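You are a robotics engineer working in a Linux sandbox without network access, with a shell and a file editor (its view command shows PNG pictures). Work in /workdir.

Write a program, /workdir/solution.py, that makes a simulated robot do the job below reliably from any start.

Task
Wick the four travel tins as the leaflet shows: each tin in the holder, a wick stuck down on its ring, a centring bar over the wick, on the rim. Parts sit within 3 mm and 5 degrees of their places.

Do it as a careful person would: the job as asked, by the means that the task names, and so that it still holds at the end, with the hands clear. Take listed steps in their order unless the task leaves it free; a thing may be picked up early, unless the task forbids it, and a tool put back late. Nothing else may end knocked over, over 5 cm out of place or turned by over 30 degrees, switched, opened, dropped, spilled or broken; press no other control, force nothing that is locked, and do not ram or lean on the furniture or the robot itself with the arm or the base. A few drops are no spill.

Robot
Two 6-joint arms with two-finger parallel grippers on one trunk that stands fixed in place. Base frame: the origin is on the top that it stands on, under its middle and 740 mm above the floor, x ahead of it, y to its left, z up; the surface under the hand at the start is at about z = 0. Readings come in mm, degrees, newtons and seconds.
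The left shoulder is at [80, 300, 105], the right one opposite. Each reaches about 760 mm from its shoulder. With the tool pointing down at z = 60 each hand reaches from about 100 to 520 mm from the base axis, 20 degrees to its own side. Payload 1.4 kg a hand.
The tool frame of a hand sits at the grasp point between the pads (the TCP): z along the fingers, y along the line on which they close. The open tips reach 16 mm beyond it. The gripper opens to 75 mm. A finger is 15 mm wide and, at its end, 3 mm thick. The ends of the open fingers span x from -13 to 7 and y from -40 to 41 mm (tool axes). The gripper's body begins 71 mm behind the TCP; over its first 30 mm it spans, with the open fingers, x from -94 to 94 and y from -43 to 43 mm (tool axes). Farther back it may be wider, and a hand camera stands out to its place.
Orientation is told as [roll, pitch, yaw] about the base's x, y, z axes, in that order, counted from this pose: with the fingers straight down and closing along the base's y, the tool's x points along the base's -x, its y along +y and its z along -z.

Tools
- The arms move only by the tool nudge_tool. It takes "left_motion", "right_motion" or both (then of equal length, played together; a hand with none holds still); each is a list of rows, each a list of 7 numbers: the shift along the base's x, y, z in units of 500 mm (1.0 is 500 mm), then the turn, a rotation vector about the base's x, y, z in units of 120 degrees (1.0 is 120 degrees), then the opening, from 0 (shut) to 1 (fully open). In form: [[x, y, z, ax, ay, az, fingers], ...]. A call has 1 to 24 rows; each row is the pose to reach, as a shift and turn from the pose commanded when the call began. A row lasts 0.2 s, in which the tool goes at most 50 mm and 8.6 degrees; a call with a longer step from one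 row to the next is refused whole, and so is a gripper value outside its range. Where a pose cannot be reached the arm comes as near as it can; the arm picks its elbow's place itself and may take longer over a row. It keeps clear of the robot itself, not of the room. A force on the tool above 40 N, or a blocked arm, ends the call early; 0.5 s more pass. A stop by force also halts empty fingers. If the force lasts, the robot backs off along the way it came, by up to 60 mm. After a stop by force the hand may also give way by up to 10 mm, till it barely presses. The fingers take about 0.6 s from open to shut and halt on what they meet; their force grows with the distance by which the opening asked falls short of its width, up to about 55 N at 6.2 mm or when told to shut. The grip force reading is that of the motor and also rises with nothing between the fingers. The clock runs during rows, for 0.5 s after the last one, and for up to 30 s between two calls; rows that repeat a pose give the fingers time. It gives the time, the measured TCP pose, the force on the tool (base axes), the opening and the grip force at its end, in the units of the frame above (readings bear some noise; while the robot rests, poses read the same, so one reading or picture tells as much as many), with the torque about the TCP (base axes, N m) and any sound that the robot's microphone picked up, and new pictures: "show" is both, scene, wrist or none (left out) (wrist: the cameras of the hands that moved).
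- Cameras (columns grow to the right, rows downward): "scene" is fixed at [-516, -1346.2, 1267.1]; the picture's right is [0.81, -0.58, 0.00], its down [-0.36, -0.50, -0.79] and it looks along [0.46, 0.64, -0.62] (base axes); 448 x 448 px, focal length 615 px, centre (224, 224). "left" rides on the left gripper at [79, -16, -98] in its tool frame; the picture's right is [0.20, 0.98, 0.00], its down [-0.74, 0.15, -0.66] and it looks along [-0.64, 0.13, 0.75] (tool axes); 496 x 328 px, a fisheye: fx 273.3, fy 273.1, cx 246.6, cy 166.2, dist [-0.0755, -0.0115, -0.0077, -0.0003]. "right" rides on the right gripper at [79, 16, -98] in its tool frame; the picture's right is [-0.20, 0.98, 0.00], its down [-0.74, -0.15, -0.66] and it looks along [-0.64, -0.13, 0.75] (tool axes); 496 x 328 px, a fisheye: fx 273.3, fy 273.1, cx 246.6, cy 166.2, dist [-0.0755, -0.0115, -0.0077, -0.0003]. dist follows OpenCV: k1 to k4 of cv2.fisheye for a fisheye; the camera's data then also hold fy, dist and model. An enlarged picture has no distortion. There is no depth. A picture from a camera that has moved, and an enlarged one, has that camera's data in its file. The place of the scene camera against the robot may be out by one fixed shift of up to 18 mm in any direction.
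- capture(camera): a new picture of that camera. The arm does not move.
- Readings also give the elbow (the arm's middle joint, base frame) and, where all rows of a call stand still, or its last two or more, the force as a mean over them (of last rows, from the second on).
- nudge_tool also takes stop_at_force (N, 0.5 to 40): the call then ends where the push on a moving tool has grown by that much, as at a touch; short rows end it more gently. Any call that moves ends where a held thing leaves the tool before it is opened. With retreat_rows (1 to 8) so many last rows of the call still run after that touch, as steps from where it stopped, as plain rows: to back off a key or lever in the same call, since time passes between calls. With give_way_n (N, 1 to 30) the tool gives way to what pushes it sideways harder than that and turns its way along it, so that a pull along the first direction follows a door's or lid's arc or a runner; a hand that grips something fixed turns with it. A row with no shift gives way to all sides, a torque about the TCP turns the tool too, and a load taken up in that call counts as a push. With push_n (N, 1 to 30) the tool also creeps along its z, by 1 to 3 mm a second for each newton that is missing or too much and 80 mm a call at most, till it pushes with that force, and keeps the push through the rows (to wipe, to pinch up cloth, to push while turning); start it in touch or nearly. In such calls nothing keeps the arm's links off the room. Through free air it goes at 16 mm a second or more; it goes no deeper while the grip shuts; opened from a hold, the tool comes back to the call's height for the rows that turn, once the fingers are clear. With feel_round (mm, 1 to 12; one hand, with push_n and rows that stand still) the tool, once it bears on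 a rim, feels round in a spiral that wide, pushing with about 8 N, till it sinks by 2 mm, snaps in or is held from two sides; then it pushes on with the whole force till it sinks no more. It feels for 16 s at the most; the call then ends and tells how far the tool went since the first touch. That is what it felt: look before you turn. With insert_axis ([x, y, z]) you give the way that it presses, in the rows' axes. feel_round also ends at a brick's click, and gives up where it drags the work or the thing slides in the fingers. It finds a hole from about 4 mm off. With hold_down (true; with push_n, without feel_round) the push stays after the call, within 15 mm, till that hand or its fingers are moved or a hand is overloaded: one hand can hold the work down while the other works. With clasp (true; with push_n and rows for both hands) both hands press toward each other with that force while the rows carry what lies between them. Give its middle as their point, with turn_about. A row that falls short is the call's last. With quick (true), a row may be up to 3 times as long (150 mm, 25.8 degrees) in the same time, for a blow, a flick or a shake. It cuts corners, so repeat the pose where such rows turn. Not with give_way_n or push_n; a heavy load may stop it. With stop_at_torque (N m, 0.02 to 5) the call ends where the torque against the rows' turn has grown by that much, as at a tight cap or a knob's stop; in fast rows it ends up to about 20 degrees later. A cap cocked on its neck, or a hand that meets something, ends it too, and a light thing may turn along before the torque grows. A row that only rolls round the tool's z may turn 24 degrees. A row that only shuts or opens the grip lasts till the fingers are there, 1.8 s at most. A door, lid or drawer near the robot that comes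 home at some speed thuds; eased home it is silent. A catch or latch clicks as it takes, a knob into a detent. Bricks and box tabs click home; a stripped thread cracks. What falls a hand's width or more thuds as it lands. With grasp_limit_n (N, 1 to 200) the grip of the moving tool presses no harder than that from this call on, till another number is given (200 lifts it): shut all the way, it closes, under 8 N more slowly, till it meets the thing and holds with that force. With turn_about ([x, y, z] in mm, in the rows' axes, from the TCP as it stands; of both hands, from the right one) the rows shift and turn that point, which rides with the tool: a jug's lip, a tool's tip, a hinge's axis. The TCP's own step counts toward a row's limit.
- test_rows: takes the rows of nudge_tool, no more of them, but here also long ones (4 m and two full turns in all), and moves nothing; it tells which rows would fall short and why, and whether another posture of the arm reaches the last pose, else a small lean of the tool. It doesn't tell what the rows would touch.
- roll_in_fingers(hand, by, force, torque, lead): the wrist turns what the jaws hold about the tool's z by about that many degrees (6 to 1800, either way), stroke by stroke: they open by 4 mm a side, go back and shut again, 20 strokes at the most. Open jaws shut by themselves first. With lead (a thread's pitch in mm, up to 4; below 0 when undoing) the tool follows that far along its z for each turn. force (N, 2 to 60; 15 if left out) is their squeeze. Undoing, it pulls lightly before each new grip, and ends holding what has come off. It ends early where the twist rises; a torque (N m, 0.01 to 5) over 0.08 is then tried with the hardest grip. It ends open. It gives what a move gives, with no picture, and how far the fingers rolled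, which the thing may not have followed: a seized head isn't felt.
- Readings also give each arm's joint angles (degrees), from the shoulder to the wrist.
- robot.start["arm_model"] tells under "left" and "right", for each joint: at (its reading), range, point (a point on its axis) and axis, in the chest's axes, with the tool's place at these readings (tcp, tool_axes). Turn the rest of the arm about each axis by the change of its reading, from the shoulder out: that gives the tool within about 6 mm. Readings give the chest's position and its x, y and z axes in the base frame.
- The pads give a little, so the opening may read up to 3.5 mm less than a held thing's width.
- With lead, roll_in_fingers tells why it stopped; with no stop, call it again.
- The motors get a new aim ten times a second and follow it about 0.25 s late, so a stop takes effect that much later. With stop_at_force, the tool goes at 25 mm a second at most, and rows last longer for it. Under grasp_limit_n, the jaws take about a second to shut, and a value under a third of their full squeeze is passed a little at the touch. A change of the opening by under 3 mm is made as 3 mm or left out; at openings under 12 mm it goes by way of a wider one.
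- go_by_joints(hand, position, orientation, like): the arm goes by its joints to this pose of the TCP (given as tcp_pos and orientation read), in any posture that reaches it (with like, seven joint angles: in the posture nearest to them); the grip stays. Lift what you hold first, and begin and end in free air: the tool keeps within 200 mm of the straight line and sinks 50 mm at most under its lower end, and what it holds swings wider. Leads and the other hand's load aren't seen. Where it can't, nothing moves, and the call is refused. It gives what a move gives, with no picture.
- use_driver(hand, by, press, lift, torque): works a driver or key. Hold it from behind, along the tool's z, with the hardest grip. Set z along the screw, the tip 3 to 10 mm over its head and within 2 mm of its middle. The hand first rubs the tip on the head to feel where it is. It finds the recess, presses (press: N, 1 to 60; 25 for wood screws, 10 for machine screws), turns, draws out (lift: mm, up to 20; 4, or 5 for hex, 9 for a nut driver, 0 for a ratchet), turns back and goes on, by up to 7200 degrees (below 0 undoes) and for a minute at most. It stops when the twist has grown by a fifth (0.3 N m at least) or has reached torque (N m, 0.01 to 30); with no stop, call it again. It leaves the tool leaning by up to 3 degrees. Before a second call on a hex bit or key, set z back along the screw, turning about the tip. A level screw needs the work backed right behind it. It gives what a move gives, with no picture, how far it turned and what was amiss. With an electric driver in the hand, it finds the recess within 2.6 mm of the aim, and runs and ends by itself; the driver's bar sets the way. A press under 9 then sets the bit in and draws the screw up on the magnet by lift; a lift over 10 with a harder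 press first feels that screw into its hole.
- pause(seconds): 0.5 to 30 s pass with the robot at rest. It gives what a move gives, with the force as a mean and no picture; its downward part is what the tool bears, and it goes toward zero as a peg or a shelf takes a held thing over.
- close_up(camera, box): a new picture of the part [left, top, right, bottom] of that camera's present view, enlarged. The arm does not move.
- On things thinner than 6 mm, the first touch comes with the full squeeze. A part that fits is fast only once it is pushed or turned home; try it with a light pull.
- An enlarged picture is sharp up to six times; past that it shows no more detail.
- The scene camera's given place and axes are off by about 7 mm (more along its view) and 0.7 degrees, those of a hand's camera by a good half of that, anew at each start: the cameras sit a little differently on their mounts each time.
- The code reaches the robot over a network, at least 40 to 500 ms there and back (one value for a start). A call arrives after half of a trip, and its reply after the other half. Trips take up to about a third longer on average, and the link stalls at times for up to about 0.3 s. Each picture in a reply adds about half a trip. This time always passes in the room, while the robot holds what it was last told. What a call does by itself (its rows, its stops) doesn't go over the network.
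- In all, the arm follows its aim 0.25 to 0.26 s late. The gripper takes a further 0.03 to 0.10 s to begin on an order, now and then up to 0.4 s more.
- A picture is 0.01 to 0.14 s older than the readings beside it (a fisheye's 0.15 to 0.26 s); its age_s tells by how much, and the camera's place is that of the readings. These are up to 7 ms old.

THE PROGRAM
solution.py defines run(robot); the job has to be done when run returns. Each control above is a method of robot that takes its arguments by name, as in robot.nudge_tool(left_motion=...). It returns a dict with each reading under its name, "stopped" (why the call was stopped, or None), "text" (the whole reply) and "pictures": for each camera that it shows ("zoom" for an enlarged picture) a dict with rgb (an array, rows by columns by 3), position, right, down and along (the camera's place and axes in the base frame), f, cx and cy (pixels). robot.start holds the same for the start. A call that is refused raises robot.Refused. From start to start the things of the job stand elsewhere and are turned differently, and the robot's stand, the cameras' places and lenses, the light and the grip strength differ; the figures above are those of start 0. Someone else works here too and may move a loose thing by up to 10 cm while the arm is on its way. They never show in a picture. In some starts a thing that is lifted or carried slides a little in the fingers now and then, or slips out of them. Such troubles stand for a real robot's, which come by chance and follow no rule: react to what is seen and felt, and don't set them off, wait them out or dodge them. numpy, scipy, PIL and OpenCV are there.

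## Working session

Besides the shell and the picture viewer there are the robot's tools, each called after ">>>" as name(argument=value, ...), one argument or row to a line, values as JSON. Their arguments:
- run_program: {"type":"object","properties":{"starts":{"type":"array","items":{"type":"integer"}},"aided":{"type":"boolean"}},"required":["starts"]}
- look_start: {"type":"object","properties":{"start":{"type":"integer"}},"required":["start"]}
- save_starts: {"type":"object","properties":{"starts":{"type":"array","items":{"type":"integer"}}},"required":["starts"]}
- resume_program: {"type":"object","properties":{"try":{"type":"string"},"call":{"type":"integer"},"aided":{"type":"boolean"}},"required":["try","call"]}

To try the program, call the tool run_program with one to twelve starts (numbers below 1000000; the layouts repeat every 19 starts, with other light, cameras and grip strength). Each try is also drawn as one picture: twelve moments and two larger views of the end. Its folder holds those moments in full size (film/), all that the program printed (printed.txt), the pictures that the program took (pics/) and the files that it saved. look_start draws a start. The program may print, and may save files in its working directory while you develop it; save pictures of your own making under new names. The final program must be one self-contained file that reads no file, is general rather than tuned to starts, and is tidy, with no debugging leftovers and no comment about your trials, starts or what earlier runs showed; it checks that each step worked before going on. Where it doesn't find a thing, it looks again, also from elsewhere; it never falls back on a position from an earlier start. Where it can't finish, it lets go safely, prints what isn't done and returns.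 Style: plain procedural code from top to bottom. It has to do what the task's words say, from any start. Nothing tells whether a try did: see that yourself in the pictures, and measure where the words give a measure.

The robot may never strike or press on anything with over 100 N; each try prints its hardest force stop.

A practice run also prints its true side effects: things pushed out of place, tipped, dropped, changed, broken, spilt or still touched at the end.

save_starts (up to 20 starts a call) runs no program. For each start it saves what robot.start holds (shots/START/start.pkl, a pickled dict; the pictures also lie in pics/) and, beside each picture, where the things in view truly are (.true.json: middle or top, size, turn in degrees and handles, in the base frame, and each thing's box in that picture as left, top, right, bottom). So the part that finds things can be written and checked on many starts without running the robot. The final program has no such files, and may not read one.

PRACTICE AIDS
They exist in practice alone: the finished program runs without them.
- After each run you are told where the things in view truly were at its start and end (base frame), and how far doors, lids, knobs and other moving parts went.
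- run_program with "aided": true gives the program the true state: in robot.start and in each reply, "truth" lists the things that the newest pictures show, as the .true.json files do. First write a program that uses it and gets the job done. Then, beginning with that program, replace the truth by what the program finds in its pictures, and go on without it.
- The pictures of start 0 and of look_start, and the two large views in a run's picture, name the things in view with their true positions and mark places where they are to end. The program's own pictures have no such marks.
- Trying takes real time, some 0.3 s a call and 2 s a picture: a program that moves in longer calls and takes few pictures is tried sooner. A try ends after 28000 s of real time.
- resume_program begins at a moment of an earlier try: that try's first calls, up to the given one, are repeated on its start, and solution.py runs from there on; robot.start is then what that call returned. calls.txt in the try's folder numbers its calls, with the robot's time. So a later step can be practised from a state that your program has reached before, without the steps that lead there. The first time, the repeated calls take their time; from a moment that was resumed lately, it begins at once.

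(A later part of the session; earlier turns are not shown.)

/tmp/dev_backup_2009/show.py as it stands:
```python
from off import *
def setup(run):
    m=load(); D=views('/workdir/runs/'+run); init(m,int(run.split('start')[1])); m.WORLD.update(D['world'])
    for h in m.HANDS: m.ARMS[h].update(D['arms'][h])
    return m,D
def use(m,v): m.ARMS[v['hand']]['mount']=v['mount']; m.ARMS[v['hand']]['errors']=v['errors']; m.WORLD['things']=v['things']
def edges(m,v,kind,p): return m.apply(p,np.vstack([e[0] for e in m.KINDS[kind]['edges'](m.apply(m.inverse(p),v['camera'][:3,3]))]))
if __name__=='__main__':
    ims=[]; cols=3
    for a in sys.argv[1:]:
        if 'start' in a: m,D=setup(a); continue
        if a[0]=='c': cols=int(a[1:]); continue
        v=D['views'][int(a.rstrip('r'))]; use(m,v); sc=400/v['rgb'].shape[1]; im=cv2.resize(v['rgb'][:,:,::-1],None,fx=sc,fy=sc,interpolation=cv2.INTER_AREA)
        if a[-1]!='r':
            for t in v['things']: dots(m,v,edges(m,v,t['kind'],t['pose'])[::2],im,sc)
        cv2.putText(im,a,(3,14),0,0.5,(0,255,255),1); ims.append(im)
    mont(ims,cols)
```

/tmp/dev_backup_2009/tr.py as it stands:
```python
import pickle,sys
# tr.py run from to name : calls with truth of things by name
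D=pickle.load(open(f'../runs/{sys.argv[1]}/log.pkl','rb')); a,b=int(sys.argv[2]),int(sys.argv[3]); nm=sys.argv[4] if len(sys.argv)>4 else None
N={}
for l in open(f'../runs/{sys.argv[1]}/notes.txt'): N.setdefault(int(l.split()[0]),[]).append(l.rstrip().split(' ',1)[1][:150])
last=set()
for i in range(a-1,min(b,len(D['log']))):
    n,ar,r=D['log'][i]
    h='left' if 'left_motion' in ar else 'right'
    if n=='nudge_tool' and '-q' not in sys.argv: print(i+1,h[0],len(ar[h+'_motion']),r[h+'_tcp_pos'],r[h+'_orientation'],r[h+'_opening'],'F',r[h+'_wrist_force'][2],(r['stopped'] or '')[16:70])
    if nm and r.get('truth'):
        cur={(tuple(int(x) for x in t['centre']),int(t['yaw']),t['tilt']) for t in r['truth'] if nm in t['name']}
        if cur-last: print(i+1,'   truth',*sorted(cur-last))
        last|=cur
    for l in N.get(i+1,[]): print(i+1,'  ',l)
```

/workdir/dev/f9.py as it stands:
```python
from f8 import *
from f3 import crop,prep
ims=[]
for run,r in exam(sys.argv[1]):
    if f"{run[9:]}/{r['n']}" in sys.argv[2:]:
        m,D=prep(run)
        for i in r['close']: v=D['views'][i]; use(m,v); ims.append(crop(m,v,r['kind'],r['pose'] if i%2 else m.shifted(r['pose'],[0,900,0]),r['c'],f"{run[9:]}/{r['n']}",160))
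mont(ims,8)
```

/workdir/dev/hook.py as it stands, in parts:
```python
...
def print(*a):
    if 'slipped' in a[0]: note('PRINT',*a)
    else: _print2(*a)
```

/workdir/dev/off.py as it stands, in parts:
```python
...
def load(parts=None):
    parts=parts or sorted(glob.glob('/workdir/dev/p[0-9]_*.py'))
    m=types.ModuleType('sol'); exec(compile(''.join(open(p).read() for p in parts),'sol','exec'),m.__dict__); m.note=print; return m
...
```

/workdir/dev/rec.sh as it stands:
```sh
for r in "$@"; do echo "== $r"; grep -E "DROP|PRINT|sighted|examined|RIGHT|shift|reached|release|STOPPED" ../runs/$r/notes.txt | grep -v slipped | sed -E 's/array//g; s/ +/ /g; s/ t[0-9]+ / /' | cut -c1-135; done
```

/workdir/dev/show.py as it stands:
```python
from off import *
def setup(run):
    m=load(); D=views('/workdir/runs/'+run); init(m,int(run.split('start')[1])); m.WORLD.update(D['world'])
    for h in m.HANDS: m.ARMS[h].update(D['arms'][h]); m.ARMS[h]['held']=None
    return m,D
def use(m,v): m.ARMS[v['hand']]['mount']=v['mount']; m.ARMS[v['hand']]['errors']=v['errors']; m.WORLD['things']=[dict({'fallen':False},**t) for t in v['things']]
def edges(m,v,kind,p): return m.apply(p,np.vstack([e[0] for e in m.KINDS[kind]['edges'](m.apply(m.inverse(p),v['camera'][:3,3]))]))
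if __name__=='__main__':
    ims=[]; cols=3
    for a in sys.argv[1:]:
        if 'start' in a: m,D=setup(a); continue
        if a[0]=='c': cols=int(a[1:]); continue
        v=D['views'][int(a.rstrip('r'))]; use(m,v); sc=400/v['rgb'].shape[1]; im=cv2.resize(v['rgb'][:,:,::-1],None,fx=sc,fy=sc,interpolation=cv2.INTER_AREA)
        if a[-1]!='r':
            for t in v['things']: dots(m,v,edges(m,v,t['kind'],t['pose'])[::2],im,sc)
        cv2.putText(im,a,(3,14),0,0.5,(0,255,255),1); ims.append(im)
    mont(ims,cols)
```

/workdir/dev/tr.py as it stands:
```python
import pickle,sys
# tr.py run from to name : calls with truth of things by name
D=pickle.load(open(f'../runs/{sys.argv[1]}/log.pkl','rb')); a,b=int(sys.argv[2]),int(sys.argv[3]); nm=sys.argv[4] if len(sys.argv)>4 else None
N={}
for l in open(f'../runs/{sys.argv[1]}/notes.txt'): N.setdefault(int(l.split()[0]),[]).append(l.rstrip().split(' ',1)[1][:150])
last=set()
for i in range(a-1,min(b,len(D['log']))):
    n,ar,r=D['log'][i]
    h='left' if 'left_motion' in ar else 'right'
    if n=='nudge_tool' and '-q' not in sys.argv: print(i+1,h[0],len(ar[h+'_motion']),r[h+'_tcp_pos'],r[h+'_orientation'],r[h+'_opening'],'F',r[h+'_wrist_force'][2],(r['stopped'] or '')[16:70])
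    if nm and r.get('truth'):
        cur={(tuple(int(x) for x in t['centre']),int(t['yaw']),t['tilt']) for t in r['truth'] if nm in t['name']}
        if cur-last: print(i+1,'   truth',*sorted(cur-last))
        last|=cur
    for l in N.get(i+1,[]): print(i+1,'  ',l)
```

>>> run_program(
  starts=[106,107,108,109,110,111,112,113],
  aided=true,
)

```text
start 106: the program ran to its end; ended at 523 s after 388 calls; force stops 0; side effects: none; picture: runs/022_start106/film.png
truly, at the start (base frame, mm): travel tin middle [136.0, 73.0, 19.0], turned -114.0 degrees; tabbed wick middle [470.0, -57.0, 51.0], turned 79.0 degrees; centring bar middle [339.0, -458.0, 11.0], turned 171.0 degrees; travel tin middle [557.0, 113.0, 19.0], turned -158.0 degrees; tabbed wick middle [461.0, -104.0, 51.0], turned 79.0 degrees; centring bar middle [222.0, -436.0, 11.0], turned -151.0 degrees; travel tin middle [360.0, 175.0, 19.0], turned -170.0 degrees; tabbed wick middle [451.0, -151.0, 51.0], turned 79.0 degrees; centring bar middle [434.0, -312.0, 11.0], turned 33.0 degrees; travel tin middle [240.0, 57.0, 19.0], turned 56.0 degrees; tabbed wick middle [442.0, -198.0, 51.0], turned 79.0 degrees; centring bar middle [364.0, -579.0, 11.0], turned 78.0 degrees; wick plate middle [451.0, -127.0, 3.0], turned -101.0 degrees; leaflet middle [619.0, -175.0, 133.0], turned -90.0 degrees; wick spool middle [630.0, 325.0, 40.0], turned 90.0 degrees; lid carton middle [630.0, -655.0, 40.0], turned -97.0 degrees
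truly, at the end (base frame, mm): travel tin middle [319.0, -310.0, 25.0], turned 128.0 degrees; tabbed wick middle [320.0, -39.0, 55.0], turned 64.0 degrees; centring bar middle [315.0, -313.0, 48.0], turned 174.0 degrees; travel tin middle [320.0, -129.0, 25.0], turned -171.0 degrees; tabbed wick middle [321.0, -219.0, 55.0], turned 46.0 degrees; centring bar middle [320.0, -219.0, 48.0], turned 180.0 degrees; travel tin middle [320.0, -39.0, 25.0], turned 163.0 degrees; tabbed wick middle [321.0, -129.0, 55.0], turned 60.0 degrees; centring bar middle [320.0, -129.0, 48.0], turned 0.0 degrees; travel tin middle [320.0, -219.0, 25.0], turned -2.0 degrees; tabbed wick middle [316.0, -312.0, 55.0], turned 33.0 degrees; centring bar middle [379.0, -330.0, 9.0], turned 97.0 degrees; mould tube middle [340.0, 810.0, 45.0], turned 90.0 degrees; mould tube middle [340.0, 880.0, 45.0], turned 90.0 degrees; mould tube middle [408.0, 845.0, 45.0], turned 90.0 degrees
388 Not done: pocket 4 has no bar.
clock 522.6 calls 388 views 108 cpu 96

start 107: the program ran to its end; ended at 1221 s after 764 calls; force stops 0; side effects: none; picture: runs/022_start107/film.png
truly, at the start (base frame, mm): travel tin middle [165.0, -90.0, 19.0], turned 109.0 degrees; tabbed wick middle [447.0, -181.0, 51.0], turned 81.0 degrees; centring bar middle [244.0, -482.0, 11.0], turned -27.0 degrees; travel tin middle [277.0, 123.0, 19.0], turned -67.0 degrees; tabbed wick middle [440.0, -229.0, 51.0], turned 81.0 degrees; centring bar middle [331.0, -552.0, 11.0], turned -102.0 degrees; travel tin middle [427.0, 67.0, 19.0], turned -178.0 degrees; tabbed wick middle [432.0, -276.0, 51.0], turned 81.0 degrees; centring bar middle [213.0, -211.0, 11.0], turned 164.0 degrees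; travel tin middle [288.0, 242.0, 19.0], turned 150.0 degrees; tabbed wick middle [425.0, -323.0, 51.0], turned 81.0 degrees; centring bar middle [557.0, -468.0, 11.0], turned 148.0 degrees; wick spool middle [630.0, 325.0, 40.0], turned 90.0 degrees; wick plate middle [431.0, -251.0, 3.0], turned -99.0 degrees; lid carton middle [630.0, -655.0, 40.0], turned -97.0 degrees; leaflet middle [618.0, -194.0, 133.0], turned -90.0 degrees
truly, at the end (base frame, mm): travel tin middle [319.0, -310.0, 25.0], turned 37.0 degrees; tabbed wick middle [321.0, -221.0, 55.0], turned 96.0 degrees; centring bar middle [360.0, -261.0, 21.0], turned 12.0 degrees; travel tin middle [319.0, -220.0, 25.0], turned -112.0 degrees; tabbed wick middle [309.0, -193.0, 53.0], turned 39.0 degrees; centring bar middle [320.0, -129.0, 48.0], turned 0.0 degrees; travel tin middle [319.0, -130.0, 25.0], turned 167.0 degrees; tabbed wick middle [319.0, -130.0, 55.0], turned 67.0 degrees; centring bar middle [320.0, -221.0, 48.0], turned 180.0 degrees; travel tin middle [319.0, -40.0, 25.0], turned 104.0 degrees; tabbed wick middle [320.0, -40.0, 55.0], turned -74.0 degrees; centring bar middle [319.0, -39.0, 48.0], turned -179.0 degrees; wick plate middle [431.0, -251.0, 3.0], turned -99.0 degrees
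516 Trying again: the fingers do not get round the bar.
542 Trying again: the bar is not where it was.
571 Trying again: the fingers missed the bar.
606 Trying again: the fingers do not get round the bar.
632 Trying again: the bar is not where it was.
737 Trying again: the wick is not where it was.
764 Not done: pocket 1 has no wick; pocket 1 has no bar.
clock 1220.6 calls 764 views 213 cpu 302

start 108: the program ran to its end; ended at 1681 s after 884 calls; force stops 0; side effects: none; picture: runs/022_start108/film.png
truly, at the start (base frame, mm): travel tin middle [180.0, -175.0, 19.0], turned -79.0 degrees; tabbed wick middle [465.0, -254.0, 51.0], turned 87.0 degrees; centring bar middle [467.0, -485.0, 11.0], turned 86.0 degrees; travel tin middle [202.0, -76.0, 19.0], turned -31.0 degrees; tabbed wick middle [462.0, -302.0, 51.0], turned 87.0 degrees; centring bar middle [311.0, -577.0, 11.0], turned -144.0 degrees; travel tin middle [224.0, 132.0, 19.0], turned 78.0 degrees; tabbed wick middle [460.0, -350.0, 51.0], turned 87.0 degrees; travel tin middle [434.0, 95.0, 19.0], turned 131.0 degrees; tabbed wick middle [457.0, -398.0, 51.0], turned 87.0 degrees; centring bar middle [240.0, -691.0, 11.0], turned 55.0 degrees; wick plate middle [456.0, -326.0, 3.0], turned -93.0 degrees; leaflet middle [616.0, -291.0, 133.0], turned -89.0 degrees; wick spool middle [630.0, 225.0, 40.0], turned 90.0 degrees; mould tube middle [340.0, 710.0, 45.0], turned 90.0 degrees
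truly, at the end (base frame, mm): travel tin middle [319.0, -320.0, 25.0], turned 146.0 degrees; tabbed wick middle [322.0, -141.0, 55.0], turned 119.0 degrees; centring bar middle [500.0, -474.0, 11.0], turned 70.0 degrees; travel tin middle [319.0, -410.0, 25.0], turned -121.0 degrees; tabbed wick middle [320.0, -229.0, 55.0], turned 168.0 degrees; centring bar middle [321.0, -229.0, 48.0], turned -180.0 degrees; travel tin middle [320.0, -229.0, 25.0], turned 33.0 degrees; tabbed wick middle [319.0, -409.0, 55.0], turned -24.0 degrees; centring bar middle [320.0, -410.0, 48.0], turned -180.0 degrees; travel tin middle [320.0, -141.0, 25.0], turned 101.0 degrees; tabbed wick middle [440.0, -341.0, 7.0], turned 138.0 degrees; centring bar middle [321.0, -141.0, 48.0], turned -180.0 degrees; wick plate middle [456.0, -326.0, 3.0], turned -93.0 degrees
210 Trying again: the fingers missed the wick.
244 Trying again: the fingers missed the wick.
273 Trying again: the fingers do not get round the wick.
299 Trying again: the wick is not where it was.
325 Trying again: the wick is not where it was.
358 Trying again: the fingers missed the wick.
386 Trying again: the wick is not where it was.
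410 Trying again: the wick is not where it was.
692 Trying again: the bar is not where it was.
884 Not done: pocket 2 has no wick; pocket 2 has no bar.
clock 1680.8 calls 884 views 245 cpu 360

start 109: the program ran to its end; ended at 1112 s after 696 calls; force stops 0; side effects: none; picture: runs/022_start109/film.png
truly, at the start (base frame, mm): travel tin middle [525.0, 177.0, 19.0], turned -66.0 degrees; tabbed wick middle [455.0, -91.0, 51.0], turned 78.0 degrees; centring bar middle [206.0, -150.0, 11.0], turned -14.0 degrees; travel tin middle [347.0, 184.0, 19.0], turned 27.0 degrees; tabbed wick middle [445.0, -138.0, 51.0], turned 78.0 degrees; centring bar middle [493.0, -484.0, 11.0], turned -83.0 degrees; travel tin middle [134.0, -54.0, 19.0], turned -39.0 degrees; tabbed wick middle [434.0, -185.0, 51.0], turned 78.0 degrees; centring bar middle [234.0, -417.0, 11.0], turned 95.0 degrees; travel tin middle [446.0, 17.0, 19.0], turned -1.0 degrees; tabbed wick middle [424.0, -231.0, 51.0], turned 78.0 degrees; centring bar middle [300.0, -577.0, 11.0], turned -177.0 degrees; wick plate middle [434.0, -160.0, 3.0], turned -102.0 degrees; leaflet middle [613.0, -192.0, 133.0], turned -90.0 degrees; wick spool middle [630.0, 325.0, 40.0], turned 90.0 degrees; lid carton middle [630.0, -655.0, 40.0], turned -97.0 degrees
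truly, at the end (base frame, mm): travel tin middle [320.0, -129.0, 25.0], turned -114.0 degrees; tabbed wick middle [320.0, -41.0, 55.0], turned 112.0 degrees; centring bar middle [320.0, -220.0, 48.0], turned 0.0 degrees; travel tin middle [321.0, -40.0, 25.0], turned -4.0 degrees; tabbed wick middle [321.0, -221.0, 55.0], turned 41.0 degrees; centring bar middle [320.0, -130.0, 48.0], turned 0.0 degrees; travel tin middle [319.0, -310.0, 25.0], turned -117.0 degrees; tabbed wick middle [319.0, -130.0, 55.0], turned 57.0 degrees; centring bar middle [321.0, -40.0, 48.0], turned -180.0 degrees; travel tin middle [320.0, -220.0, 25.0], turned 11.0 degrees; tabbed wick middle [319.0, -311.0, 55.0], turned 29.0 degrees; centring bar middle [319.0, -310.0, 48.0], turned -180.0 degrees; mould tube middle [340.0, 880.0, 45.0], turned 90.0 degrees
328 Trying again: the bar is not where it was.
696 All four tins are wicked.
clock 1112.2 calls 696 views 187 cpu 236

start 110: the program ran to its end; ended at 1439 s after 753 calls; force stops 0; side effects: none; picture: runs/022_start110/film.png
truly, at the start (base frame, mm): travel tin middle [179.0, 20.0, 19.0], turned -140.0 degrees; tabbed wick middle [467.0, -52.0, 51.0], turned 91.0 degrees; centring bar middle [404.0, -396.0, 11.0], turned 30.0 degrees; travel tin middle [289.0, 97.0, 19.0], turned -139.0 degrees; tabbed wick middle [468.0, -100.0, 51.0], turned 91.0 degrees; centring bar middle [173.0, -269.0, 11.0], turned -158.0 degrees; travel tin middle [311.0, 247.0, 19.0], turned -83.0 degrees; tabbed wick middle [469.0, -148.0, 51.0], turned 91.0 degrees; centring bar middle [515.0, -536.0, 11.0], turned -87.0 degrees; travel tin middle [450.0, 47.0, 19.0], turned -124.0 degrees; tabbed wick middle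 [470.0, -196.0, 51.0], turned 91.0 degrees; centring bar middle [361.0, -476.0, 11.0], turned -143.0 degrees; wick plate middle [464.0, -124.0, 3.0], turned -89.0 degrees; wick spool middle [630.0, 325.0, 40.0], turned 90.0 degrees; leaflet middle [615.0, -183.0, 133.0], turned -91.0 degrees; lid carton middle [630.0, -655.0, 40.0], turned -97.0 degrees
truly, at the end (base frame, mm): travel tin middle [321.0, -310.0, 25.0], turned 144.0 degrees; tabbed wick middle [319.0, -40.0, 55.0], turned -134.0 degrees; centring bar middle [321.0, -128.0, 48.0], turned 2.0 degrees; travel tin middle [320.0, -221.0, 25.0], turned -172.0 degrees; tabbed wick middle [320.0, -221.0, 55.0], turned 53.0 degrees; centring bar middle [321.0, -311.0, 48.0], turned 180.0 degrees; travel tin middle [320.0, -39.0, 25.0], turned -115.0 degrees; tabbed wick middle [320.0, -310.0, 55.0], turned 28.0 degrees; centring bar middle [319.0, -39.0, 48.0], turned 0.0 degrees; travel tin middle [320.0, -129.0, 25.0], turned -170.0 degrees; tabbed wick middle [321.0, -129.0, 55.0], turned 50.0 degrees; centring bar middle [319.0, -221.0, 48.0], turned -180.0 degrees
588 Trying again: the bar is not where it was.
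753 All four tins are wicked.
clock 1438.4 calls 753 views 196 cpu 232

start 111: the program ran to its end; ended at 1434 s after 788 calls; force stops 0; side effects: none; picture: runs/022_start111/film.png
truly, at the start (base frame, mm): travel tin middle [203.0, -185.0, 19.0], turned -21.0 degrees; tabbed wick middle [423.0, -24.0, 51.0], turned 90.0 degrees; centring bar middle [431.0, -298.0, 11.0], turned -98.0 degrees; travel tin middle [349.0, 119.0, 19.0], turned 144.0 degrees; tabbed wick middle [423.0, -72.0, 51.0], turned 90.0 degrees; centring bar middle [377.0, -505.0, 11.0], turned -102.0 degrees; travel tin middle [240.0, 214.0, 19.0], turned -101.0 degrees; tabbed wick middle [424.0, -120.0, 51.0], turned 90.0 degrees; centring bar middle [277.0, -669.0, 11.0], turned 87.0 degrees; travel tin middle [326.0, 264.0, 19.0], turned 83.0 degrees; tabbed wick middle [424.0, -168.0, 51.0], turned 90.0 degrees; centring bar middle [500.0, -537.0, 11.0], turned 91.0 degrees; wick plate middle [419.0, -96.0, 3.0], turned -90.0 degrees; wick spool middle [630.0, 325.0, 40.0], turned 90.0 degrees; leaflet middle [601.0, -60.0, 133.0], turned -90.0 degrees; lid carton middle [630.0, -655.0, 40.0], turned -97.0 degrees
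truly, at the end (base frame, mm): travel tin middle [320.0, -311.0, 25.0], turned -107.0 degrees; tabbed wick middle [320.0, -40.0, 55.0], turned 94.0 degrees; centring bar middle [319.0, -311.0, 48.0], turned 0.0 degrees; travel tin middle [320.0, -220.0, 25.0], turned 133.0 degrees; tabbed wick middle [318.0, -130.0, 55.0], turned 63.0 degrees; centring bar middle [319.0, -220.0, 48.0], turned 180.0 degrees; travel tin middle [320.0, -40.0, 25.0], turned -138.0 degrees; tabbed wick middle [320.0, -311.0, 55.0], turned 32.0 degrees; centring bar middle [318.0, -129.0, 48.0], turned 180.0 degrees; travel tin middle [320.0, -129.0, 25.0], turned 27.0 degrees; tabbed wick middle [318.0, -221.0, 55.0], turned 34.0 degrees; centring bar middle [319.0, -40.0, 48.0], turned 0.0 degrees
291 Trying again: the bar is not where it was.
788 All four tins are wicked.
clock 1434.2 calls 788 views 204 cpu 275

start 112: the program ran to its end; ended at 1344 s after 825 calls; force stops 0; side effects: none; picture: runs/022_start112/film.png
truly, at the start (base frame, mm): travel tin middle [293.0, 99.0, 19.0], turned -134.0 degrees; tabbed wick middle [438.0, -40.0, 51.0], turned 94.0 degrees; centring bar middle [377.0, -505.0, 11.0], turned 102.0 degrees; travel tin middle [211.0, 222.0, 19.0], turned 94.0 degrees; tabbed wick middle [441.0, -88.0, 51.0], turned 94.0 degrees; centring bar middle [442.0, -580.0, 11.0], turned 80.0 degrees; travel tin middle [185.0, -76.0, 19.0], turned 68.0 degrees; tabbed wick middle [445.0, -136.0, 51.0], turned 94.0 degrees; centring bar middle [612.0, -412.0, 11.0], turned 135.0 degrees; travel tin middle [409.0, 134.0, 19.0], turned 12.0 degrees; tabbed wick middle [449.0, -184.0, 51.0], turned 94.0 degrees; centring bar middle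 [383.0, -378.0, 11.0], turned 48.0 degrees; wick plate middle [438.0, -113.0, 3.0], turned -86.0 degrees; wick spool middle [630.0, 325.0, 40.0], turned 90.0 degrees; leaflet middle [602.0, -147.0, 133.0], turned -91.0 degrees; lid carton middle [630.0, -655.0, 40.0], turned -97.0 degrees
truly, at the end (base frame, mm): travel tin middle [319.0, -310.0, 25.0], turned 139.0 degrees; tabbed wick middle [320.0, -129.0, 55.0], turned 61.0 degrees; centring bar middle [320.0, -130.0, 48.0], turned -180.0 degrees; travel tin middle [320.0, -39.0, 25.0], turned 50.0 degrees; tabbed wick middle [320.0, -221.0, 55.0], turned 45.0 degrees; centring bar middle [320.0, -310.0, 48.0], turned -180.0 degrees; travel tin middle [320.0, -221.0, 25.0], turned 23.0 degrees; tabbed wick middle [319.0, -311.0, 55.0], turned 36.0 degrees; centring bar middle [318.0, -40.0, 48.0], turned -180.0 degrees; travel tin middle [320.0, -129.0, 25.0], turned -18.0 degrees; tabbed wick middle [319.0, -40.0, 55.0], turned 65.0 degrees; centring bar middle [319.0, -220.0, 48.0], turned -180.0 degrees
414 Trying again: the bar is not where it was.
608 Trying again: the bar is not where it was.
825 All four tins are wicked.
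clock 1343.8 calls 825 views 212 cpu 275

start 113: the program ran to its end; ended at 1274 s after 692 calls; force stops 0; side effects: none; picture: runs/022_start113/film.png
truly, at the start (base frame, mm): travel tin middle [309.0, 90.0, 19.0], turned -68.0 degrees; tabbed wick middle [465.0, -205.0, 51.0], turned 80.0 degrees; centring bar middle [515.0, -545.0, 11.0], turned 66.0 degrees; travel tin middle [205.0, -92.0, 19.0], turned -24.0 degrees; tabbed wick middle [456.0, -253.0, 51.0], turned 80.0 degrees; centring bar middle [403.0, -567.0, 11.0], turned 139.0 degrees; travel tin middle [130.0, 64.0, 19.0], turned 84.0 degrees; tabbed wick middle [448.0, -300.0, 51.0], turned 80.0 degrees; travel tin middle [439.0, 89.0, 19.0], turned 119.0 degrees; tabbed wick middle [439.0, -347.0, 51.0], turned 80.0 degrees; centring bar middle [580.0, -454.0, 11.0], turned 40.0 degrees; wick plate middle [447.0, -275.0, 3.0], turned -100.0 degrees; leaflet middle [615.0, -177.0, 133.0], turned -89.0 degrees; wick spool middle [630.0, 325.0, 40.0], turned 90.0 degrees; lid carton middle [630.0, -655.0, 40.0], turned -97.0 degrees
truly, at the end (base frame, mm): travel tin middle [320.0, -310.0, 25.0], turned -127.0 degrees; centring bar middle [320.0, -310.0, 48.0], turned 0.0 degrees; travel tin middle [320.0, -130.0, 25.0], turned -55.0 degrees; tabbed wick middle [321.0, -40.0, 55.0], turned 46.0 degrees; centring bar middle [318.0, -220.0, 48.0], turned 180.0 degrees; travel tin middle [320.0, -219.0, 25.0], turned 39.0 degrees; tabbed wick middle [320.0, -310.0, 55.0], turned 142.0 degrees; centring bar middle [320.0, -129.0, 48.0], turned 180.0 degrees; travel tin middle [320.0, -40.0, 25.0], turned 89.0 degrees; mould tube middle [340.0, 810.0, 45.0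], turned 90.0 degrees; wick plate middle [447.0, -275.0, 3.0], turned -100.0 degrees; mould tube middle [340.0, 880.0, 45.0], turned 90.0 degrees; mould tube middle [408.0, 845.0, 45.0], turned 90.0 degrees
144 Trying again: the tin is not where it was.
573 Trying again: the fingers missed the bar.
692 All four tins are wicked.
clock 1273.6 calls 692 views 191 cpu 240
```

```bash
cd /workdir/dev; export OMP_NUM_THREADS=1 OPENBLAS_NUM_THREADS=1; sh rec.sh 022_start106; grep -nE "PLAN|sits|stick" ../runs/022_start106/notes.txt | tail -32 | cut -d: -f2 | cut -c1-120; python3 f8.py 022
```

```text
== 022_start106
315 v89 DROP bar 16
328 v93 sighted bar 65.42 [ 379.8 -321.1 9.4]
337 v97 examined bar 199.93 [ 379.2 -320.5 10.8] 92.27 2.21
337 v97 RIGHT bar None
361 v102 RIGHT bar None
385 v107 RIGHT bar None
388 v107 PRINT Not done: pocket 4 has no bar.
62 v25 t69 PLAN tin left [334. 180.] 345 6 [300.3 -35.1] 3
88 v33 t121 sits 1.00 [0.5 0.2 0.2] 1.23 0
88 v33 t121 PLAN tin right [218.  58.] 75 6 [ 306.6 -215. ] 1
118 v41 t161 sits 0.96 [ 0.5  0.8 -0. ] 0.60 0
118 v41 t161 PLAN tin right [114.  70.] 90 6 [ 309.7 -304.9] 0
143 v49 t190 sits 1.00 [-0.4  0.6  0.3] 0.50 0
143 v49 t190 PLAN tin left [530. 126.] 315 23 [ 303.4 -125. ] 2
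186 v62 t235 sits 0.96 [ 0.1 -0.4  0.6] 1.41 0
186 v62 t235 PLAN wick right [ 426. -188.] 45 17 [ 309.7 -304.9] 0
211 v66 t272 stick [0.6, -0.4, 7.2]
214 v67 t274 sits 0.80 [ 1.1 -0.4  0. ] 0.41 0
214 v67 t274 PLAN wick right [ 434. -140.] 45 17 [ 303.4 -125. ] 2
231 v71 t297 stick [0.0, 0.8, 6.2]
232 v71 t298 stick [0.2, 0.7, 10.4]
235 v72 t300 sits 0.76 [ 1.   0.1 -0. ] 0.67 0
235 v72 t300 PLAN wick right [442. -94.] 45 17 [ 306.6 -215. ] 1
253 v76 t323 stick [-0.6, -0.3, 6.9]
254 v76 t325 stick [-0.3, 0.0, 11.9]
257 v77 t327 sits 0.80 [1.1 0.1 0. ] 0.38 0
257 v77 t327 PLAN wick right [450. -46.] 60 17 [300.3 -35.1] 3
275 v81 t350 stick [-0.7, -1.3, 5.3]
276 v81 t351 stick [0.1, 0.0, 9.7]
279 v82 t353 sits 0.86 [-1.1  0.3 -0. ] 1.34 0
279 v82 t353 PLAN bar right [ 330. -450.] 180 6 [ 309.7 -304.9] 0
302 v87 t382 sits 0.93 [-0.4 -1.  -0.2] 0.83 0.15
302 v87 t382 PLAN bar right [ 362. -572.] 180 6 [ 306.6 -215. ] 1
337 v97 t450 PLAN bar right [ 216. -434.] 0 6 [ 306.6 -215. ] 1
361 v102 t488 sits 0.94 [-0.  -0.3 -0.2] 0.78 0.11
361 v102 t488 PLAN bar right [ 420. -302.] 0 0 [ 303.4 -125. ] 2
385 v107 t516 sits 0.88 [ 0.7  0.1 -0. ] 0.49 -0.18
106/337 bar t90>92 d2 s200 | 107/130 tin t0>1 d3 s207 | 107/250 wick t52>54 d3 s107 | 107/288 wick t0>1 d3 s139 | 107/351 wick t52>52 d3 s88 | 107/386 wick t0>0 d7 s140 | 107/447 wick t29>88 d95 s58 | 107/509 bar t10>59 d111 s94 | 107/538 bar t10>58 d110 s89 | 107/564 bar t10>124 d116 s89 | 107/599 bar t10>58 d108 s87 | 107/628 bar t10>57 d108 s85 | 107/654 bar t10>59 d101 s83 | 107/763 wick t29>90 d58 s45 | 108/203 wick t0>96 d132 s70 | 108/233 wick t0>93 d129 s69 | 108/266 wick t0>94 d130 s66 | 108/293 wick t0>84 d121 s70 | 108/320 wick t0>85 d122 s73 | 108/345 wick t0>86 d122 s70 | 108/380 wick t90>90 d135 s72 | 108/407 wick t90>93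 d136 s77 | 108/430 wick t96>95 d1 s106 | 108/476 wick t0>1 d3 s123 | 108/584 bar t180>176 d1 s231 | 108/621 bar t90>101 d1 s183 | 108/662 bar t0>3 d3 s155 | 108/712 bar t0>2 d2 s169 | 108/745 bar t0>1 d4 s154 | 108/808 bar t90>89 d3 s194 | 108/853 bar t0>1 d3 s209 | 109/273 wick t0>0 d1 s115 | 109/350 bar t0>1 d3 s226 | 109/408 bar t90>92 d1 s199 | 109/448 bar t0>2 d4 s224 | 109/480 bar t180>176 d1 s257 | 109/518 bar t90>90 d2 s220 | 109/558 bar t90>90 d2 s239 | 109/605 bar t0>1 d5 s236 | 109/643 bar t0>2 d3 s224 | 110/211 wick t81>79 d1 s98 | 110/247 wick t0>0 d3 s121 | 110/287 wick t0>1 d1 s87 | 110/515 bar t0>31 d121 s12 | 110/613 bar t90>88 d2 s230 | 110/655 bar t90>86 d4 s232 | 110/701 bar t0>1 d4 s233 | 111/309 bar t0>2 d3 s221 | 111/341 bar t0>2 d2 s231 | 111/377 bar t61>62 d2 s141 | 111/414 bar t0>1 d3 s231 | 111/448 bar t180>179 d1 s281 | 111/483 bar t90>92 d1 s229 | 111/532 bar t90>91 d2 s211 | 111/574 bar t0>0 d2 s222 | 111/630 bar t90>89 d1 s236 | 111/665 bar t90>92 d1 s221 | 111/711 bar t0>1 d1 s226 | 112/335 bar t180>180 d2 s228 | 112/371 bar t90>86 d4 s173 | 112/410 bar t0>1 d3 s138 | 112/433 bar t0>3 d1 s210 | 112/469 bar t90>93 d4 s232 | 112/504 bar t90>94 d2 s191 | 112/547 bar t90>87 d2 s191 | 112/598 bar t0>4 d2 s206 | 112/631 bar t0>2 d2 s137 | 112/670 bar t0>1 d2 s191 | 112/707 bar t0>1 d2 s183 | 113/161 tin t0>1 d1 s224 | 113/270 wick t94>93 d1 s140 | 113/312 wick t0>1 d2 s129 | 113/403 bar t0>2 d1 s213 | 113/505 bar t5>5 d1 s207 | 113/540 bar t5>4 d1 s168 | 113/593 bar t90>92 d1 s217 | 113/630 bar t90>86 d3 s204 | 113/666 bar t0>6 d1 s202 | 
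```

```bash
cd /workdir/dev; export OMP_NUM_THREADS=1 OPENBLAS_NUM_THREADS=1; python3 - <<'E'
import pickle
D=pickle.load(open('../runs/022_start106/log.pkl','rb')); last=None
for i,(n,a,r) in enumerate(D['log']):
    if i<200: continue
    T=sorted((t['name'][:6],tuple(round(x,1) for x in t['centre']),round(t['yaw']),t['tilt']) for t in r.get('truth') or [] if abs(t['centre'][0]-320)<15 and abs(t['centre'][1]+310)<15)
    if T and T!=last: print(i+1,T); last=T
E
python3 tr.py 022_start106 312 318 | cut -c1-130; python3 f9.py 022 107/509 107/538 107/447 108/203 108/266 108/380 106/337 107/763
```

```text
201 [('tabbed', (320.0, -309.0, 109.0), 35, 0), ('travel', (319.0, -310.0, 25.0), 128, 0)]
202 [('tabbed', (319.0, -310.0, 110.0), 34, 0), ('travel', (319.0, -310.0, 25.0), 128, 0)]
203 [('tabbed', (317.0, -312.0, 64.0), 34, 0), ('travel', (319.0, -310.0, 25.0), 128, 0)]
205 [('tabbed', (319.0, -311.0, 64.0), 34, 0), ('travel', (319.0, -310.0, 25.0), 128, 0)]
206 [('tabbed', (320.0, -311.0, 62.0), 34, 0), ('travel', (319.0, -310.0, 25.0), 128, 0)]
207 [('tabbed', (320.0, -311.0, 60.0), 34, 1), ('travel', (319.0, -310.0, 25.0), 128, 0)]
208 [('tabbed', (319.0, -311.0, 58.0), 34, 0), ('travel', (319.0, -310.0, 25.0), 128, 0)]
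209 [('tabbed', (319.0, -311.0, 56.0), 33, 0), ('travel', (319.0, -310.0, 25.0), 128, 0)]
210 [('tabbed', (320.0, -311.0, 55.0), 33, 0), ('travel', (319.0, -310.0, 25.0), 128, 0)]
290 [('centri', (328.0, -310.0, 142.0), -180, 1), ('tabbed', (320.0, -311.0, 55.0), 33, 0), ('travel', (319.0, -310.0, 25.0), 128, 0)]
291 [('centri', (320.0, -310.0, 121.0), -180, 1), ('tabbed', (320.0, -311.0, 55.0), 33, 0), ('travel', (319.0, -310.0, 25.0), 128, 0)]
292 [('centri', (319.0, -311.0, 121.0), 180, 1), ('tabbed', (320.0, -311.0, 55.0), 33, 0), ('travel', (319.0, -310.0, 25.0), 128, 0)]
293 [('centri', (319.0, -310.0, 63.0), 180, 1), ('tabbed', (320.0, -310.0, 55.0), 33, 0), ('travel', (319.0, -310.0, 25.0), 128, 0)]
295 [('centri', (319.0, -311.0, 59.0), -180, 1), ('tabbed', (320.0, -310.0, 55.0), 33, 0), ('travel', (319.0, -310.0, 25.0), 128, 0)]
296 [('centri', (319.0, -310.0, 57.0), -180, 1), ('tabbed', (320.0, -310.0, 55.0), 33, 0), ('travel', (319.0, -310.0, 25.0), 128, 0)]
297 [('centri', (319.0, -311.0, 57.0), 180, 1), ('tabbed', (320.0, -310.0, 55.0), 33, 0), ('travel', (319.0, -310.0, 25.0), 128, 0)]
298 [('centri', (319.0, -311.0, 53.0), -180, 1), ('tabbed', (320.0, -310.0, 55.0), 33, 0), ('travel', (319.0, -310.0, 25.0), 128, 0)]
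299 [('centri', (319.0, -311.0, 48.0), -180, 1), ('tabbed', (320.0, -311.0, 55.0), 33, 0), ('travel', (319.0, -310.0, 25.0), 128, 0)]
300 [('centri', (319.0, -311.0, 48.0), -180, 0), ('tabbed', (320.0, -311.0, 55.0), 33, 0), ('travel', (319.0, -310.0, 25.0), 128, 0)]
315 [('centri', (315.0, -313.0, 48.0), 174, 0), ('tabbed', (316.0, -312.0, 55.0), 33, 3), ('travel', (319.0, -310.0, 25.0), 128, 0)]
312 r 2 [361.8, -578.9, 21.4] [0.3, -4.9, -98.8] 17.2 F 0.0 
313 r 3 [361.8, -573.8, 71.0] [0.2, -4.8, -98.7] 17.2 F -1.5 
314 r 3 [326.1, -540.3, 151.3] [0.2, -4.8, -98.9] 17.2 F -1.3 
315 r 19 [357.7, -312.1, 183.4] [44.1, 9.0, -25.3] 39.1 F -0.7 
315    v89 t406 TEXT ['heard: thud']
315    v89 t406 DROP bar 16
316 r 1 [357.6, -311.7, 183.4] [44.1, 9.0, -25.2] 39.1 F 1.6 
316    v89 t407 TEXT ['right hand out of reach, approached as far as the arm can: row 1 (row 1: joint 4 at its end (1 is at the sh
317 r 2 [357.5, -310.6, 184.8] [44.1, 9.1, -25.0] 0.0 F 0.2 
317    v89 t409 PRINT Trying again: the bar slipped out of the fingers.
318 r 2 [357.5, -310.6, 184.8] [44.1, 9.1, -25.0] 30.0 F -0.4 
```

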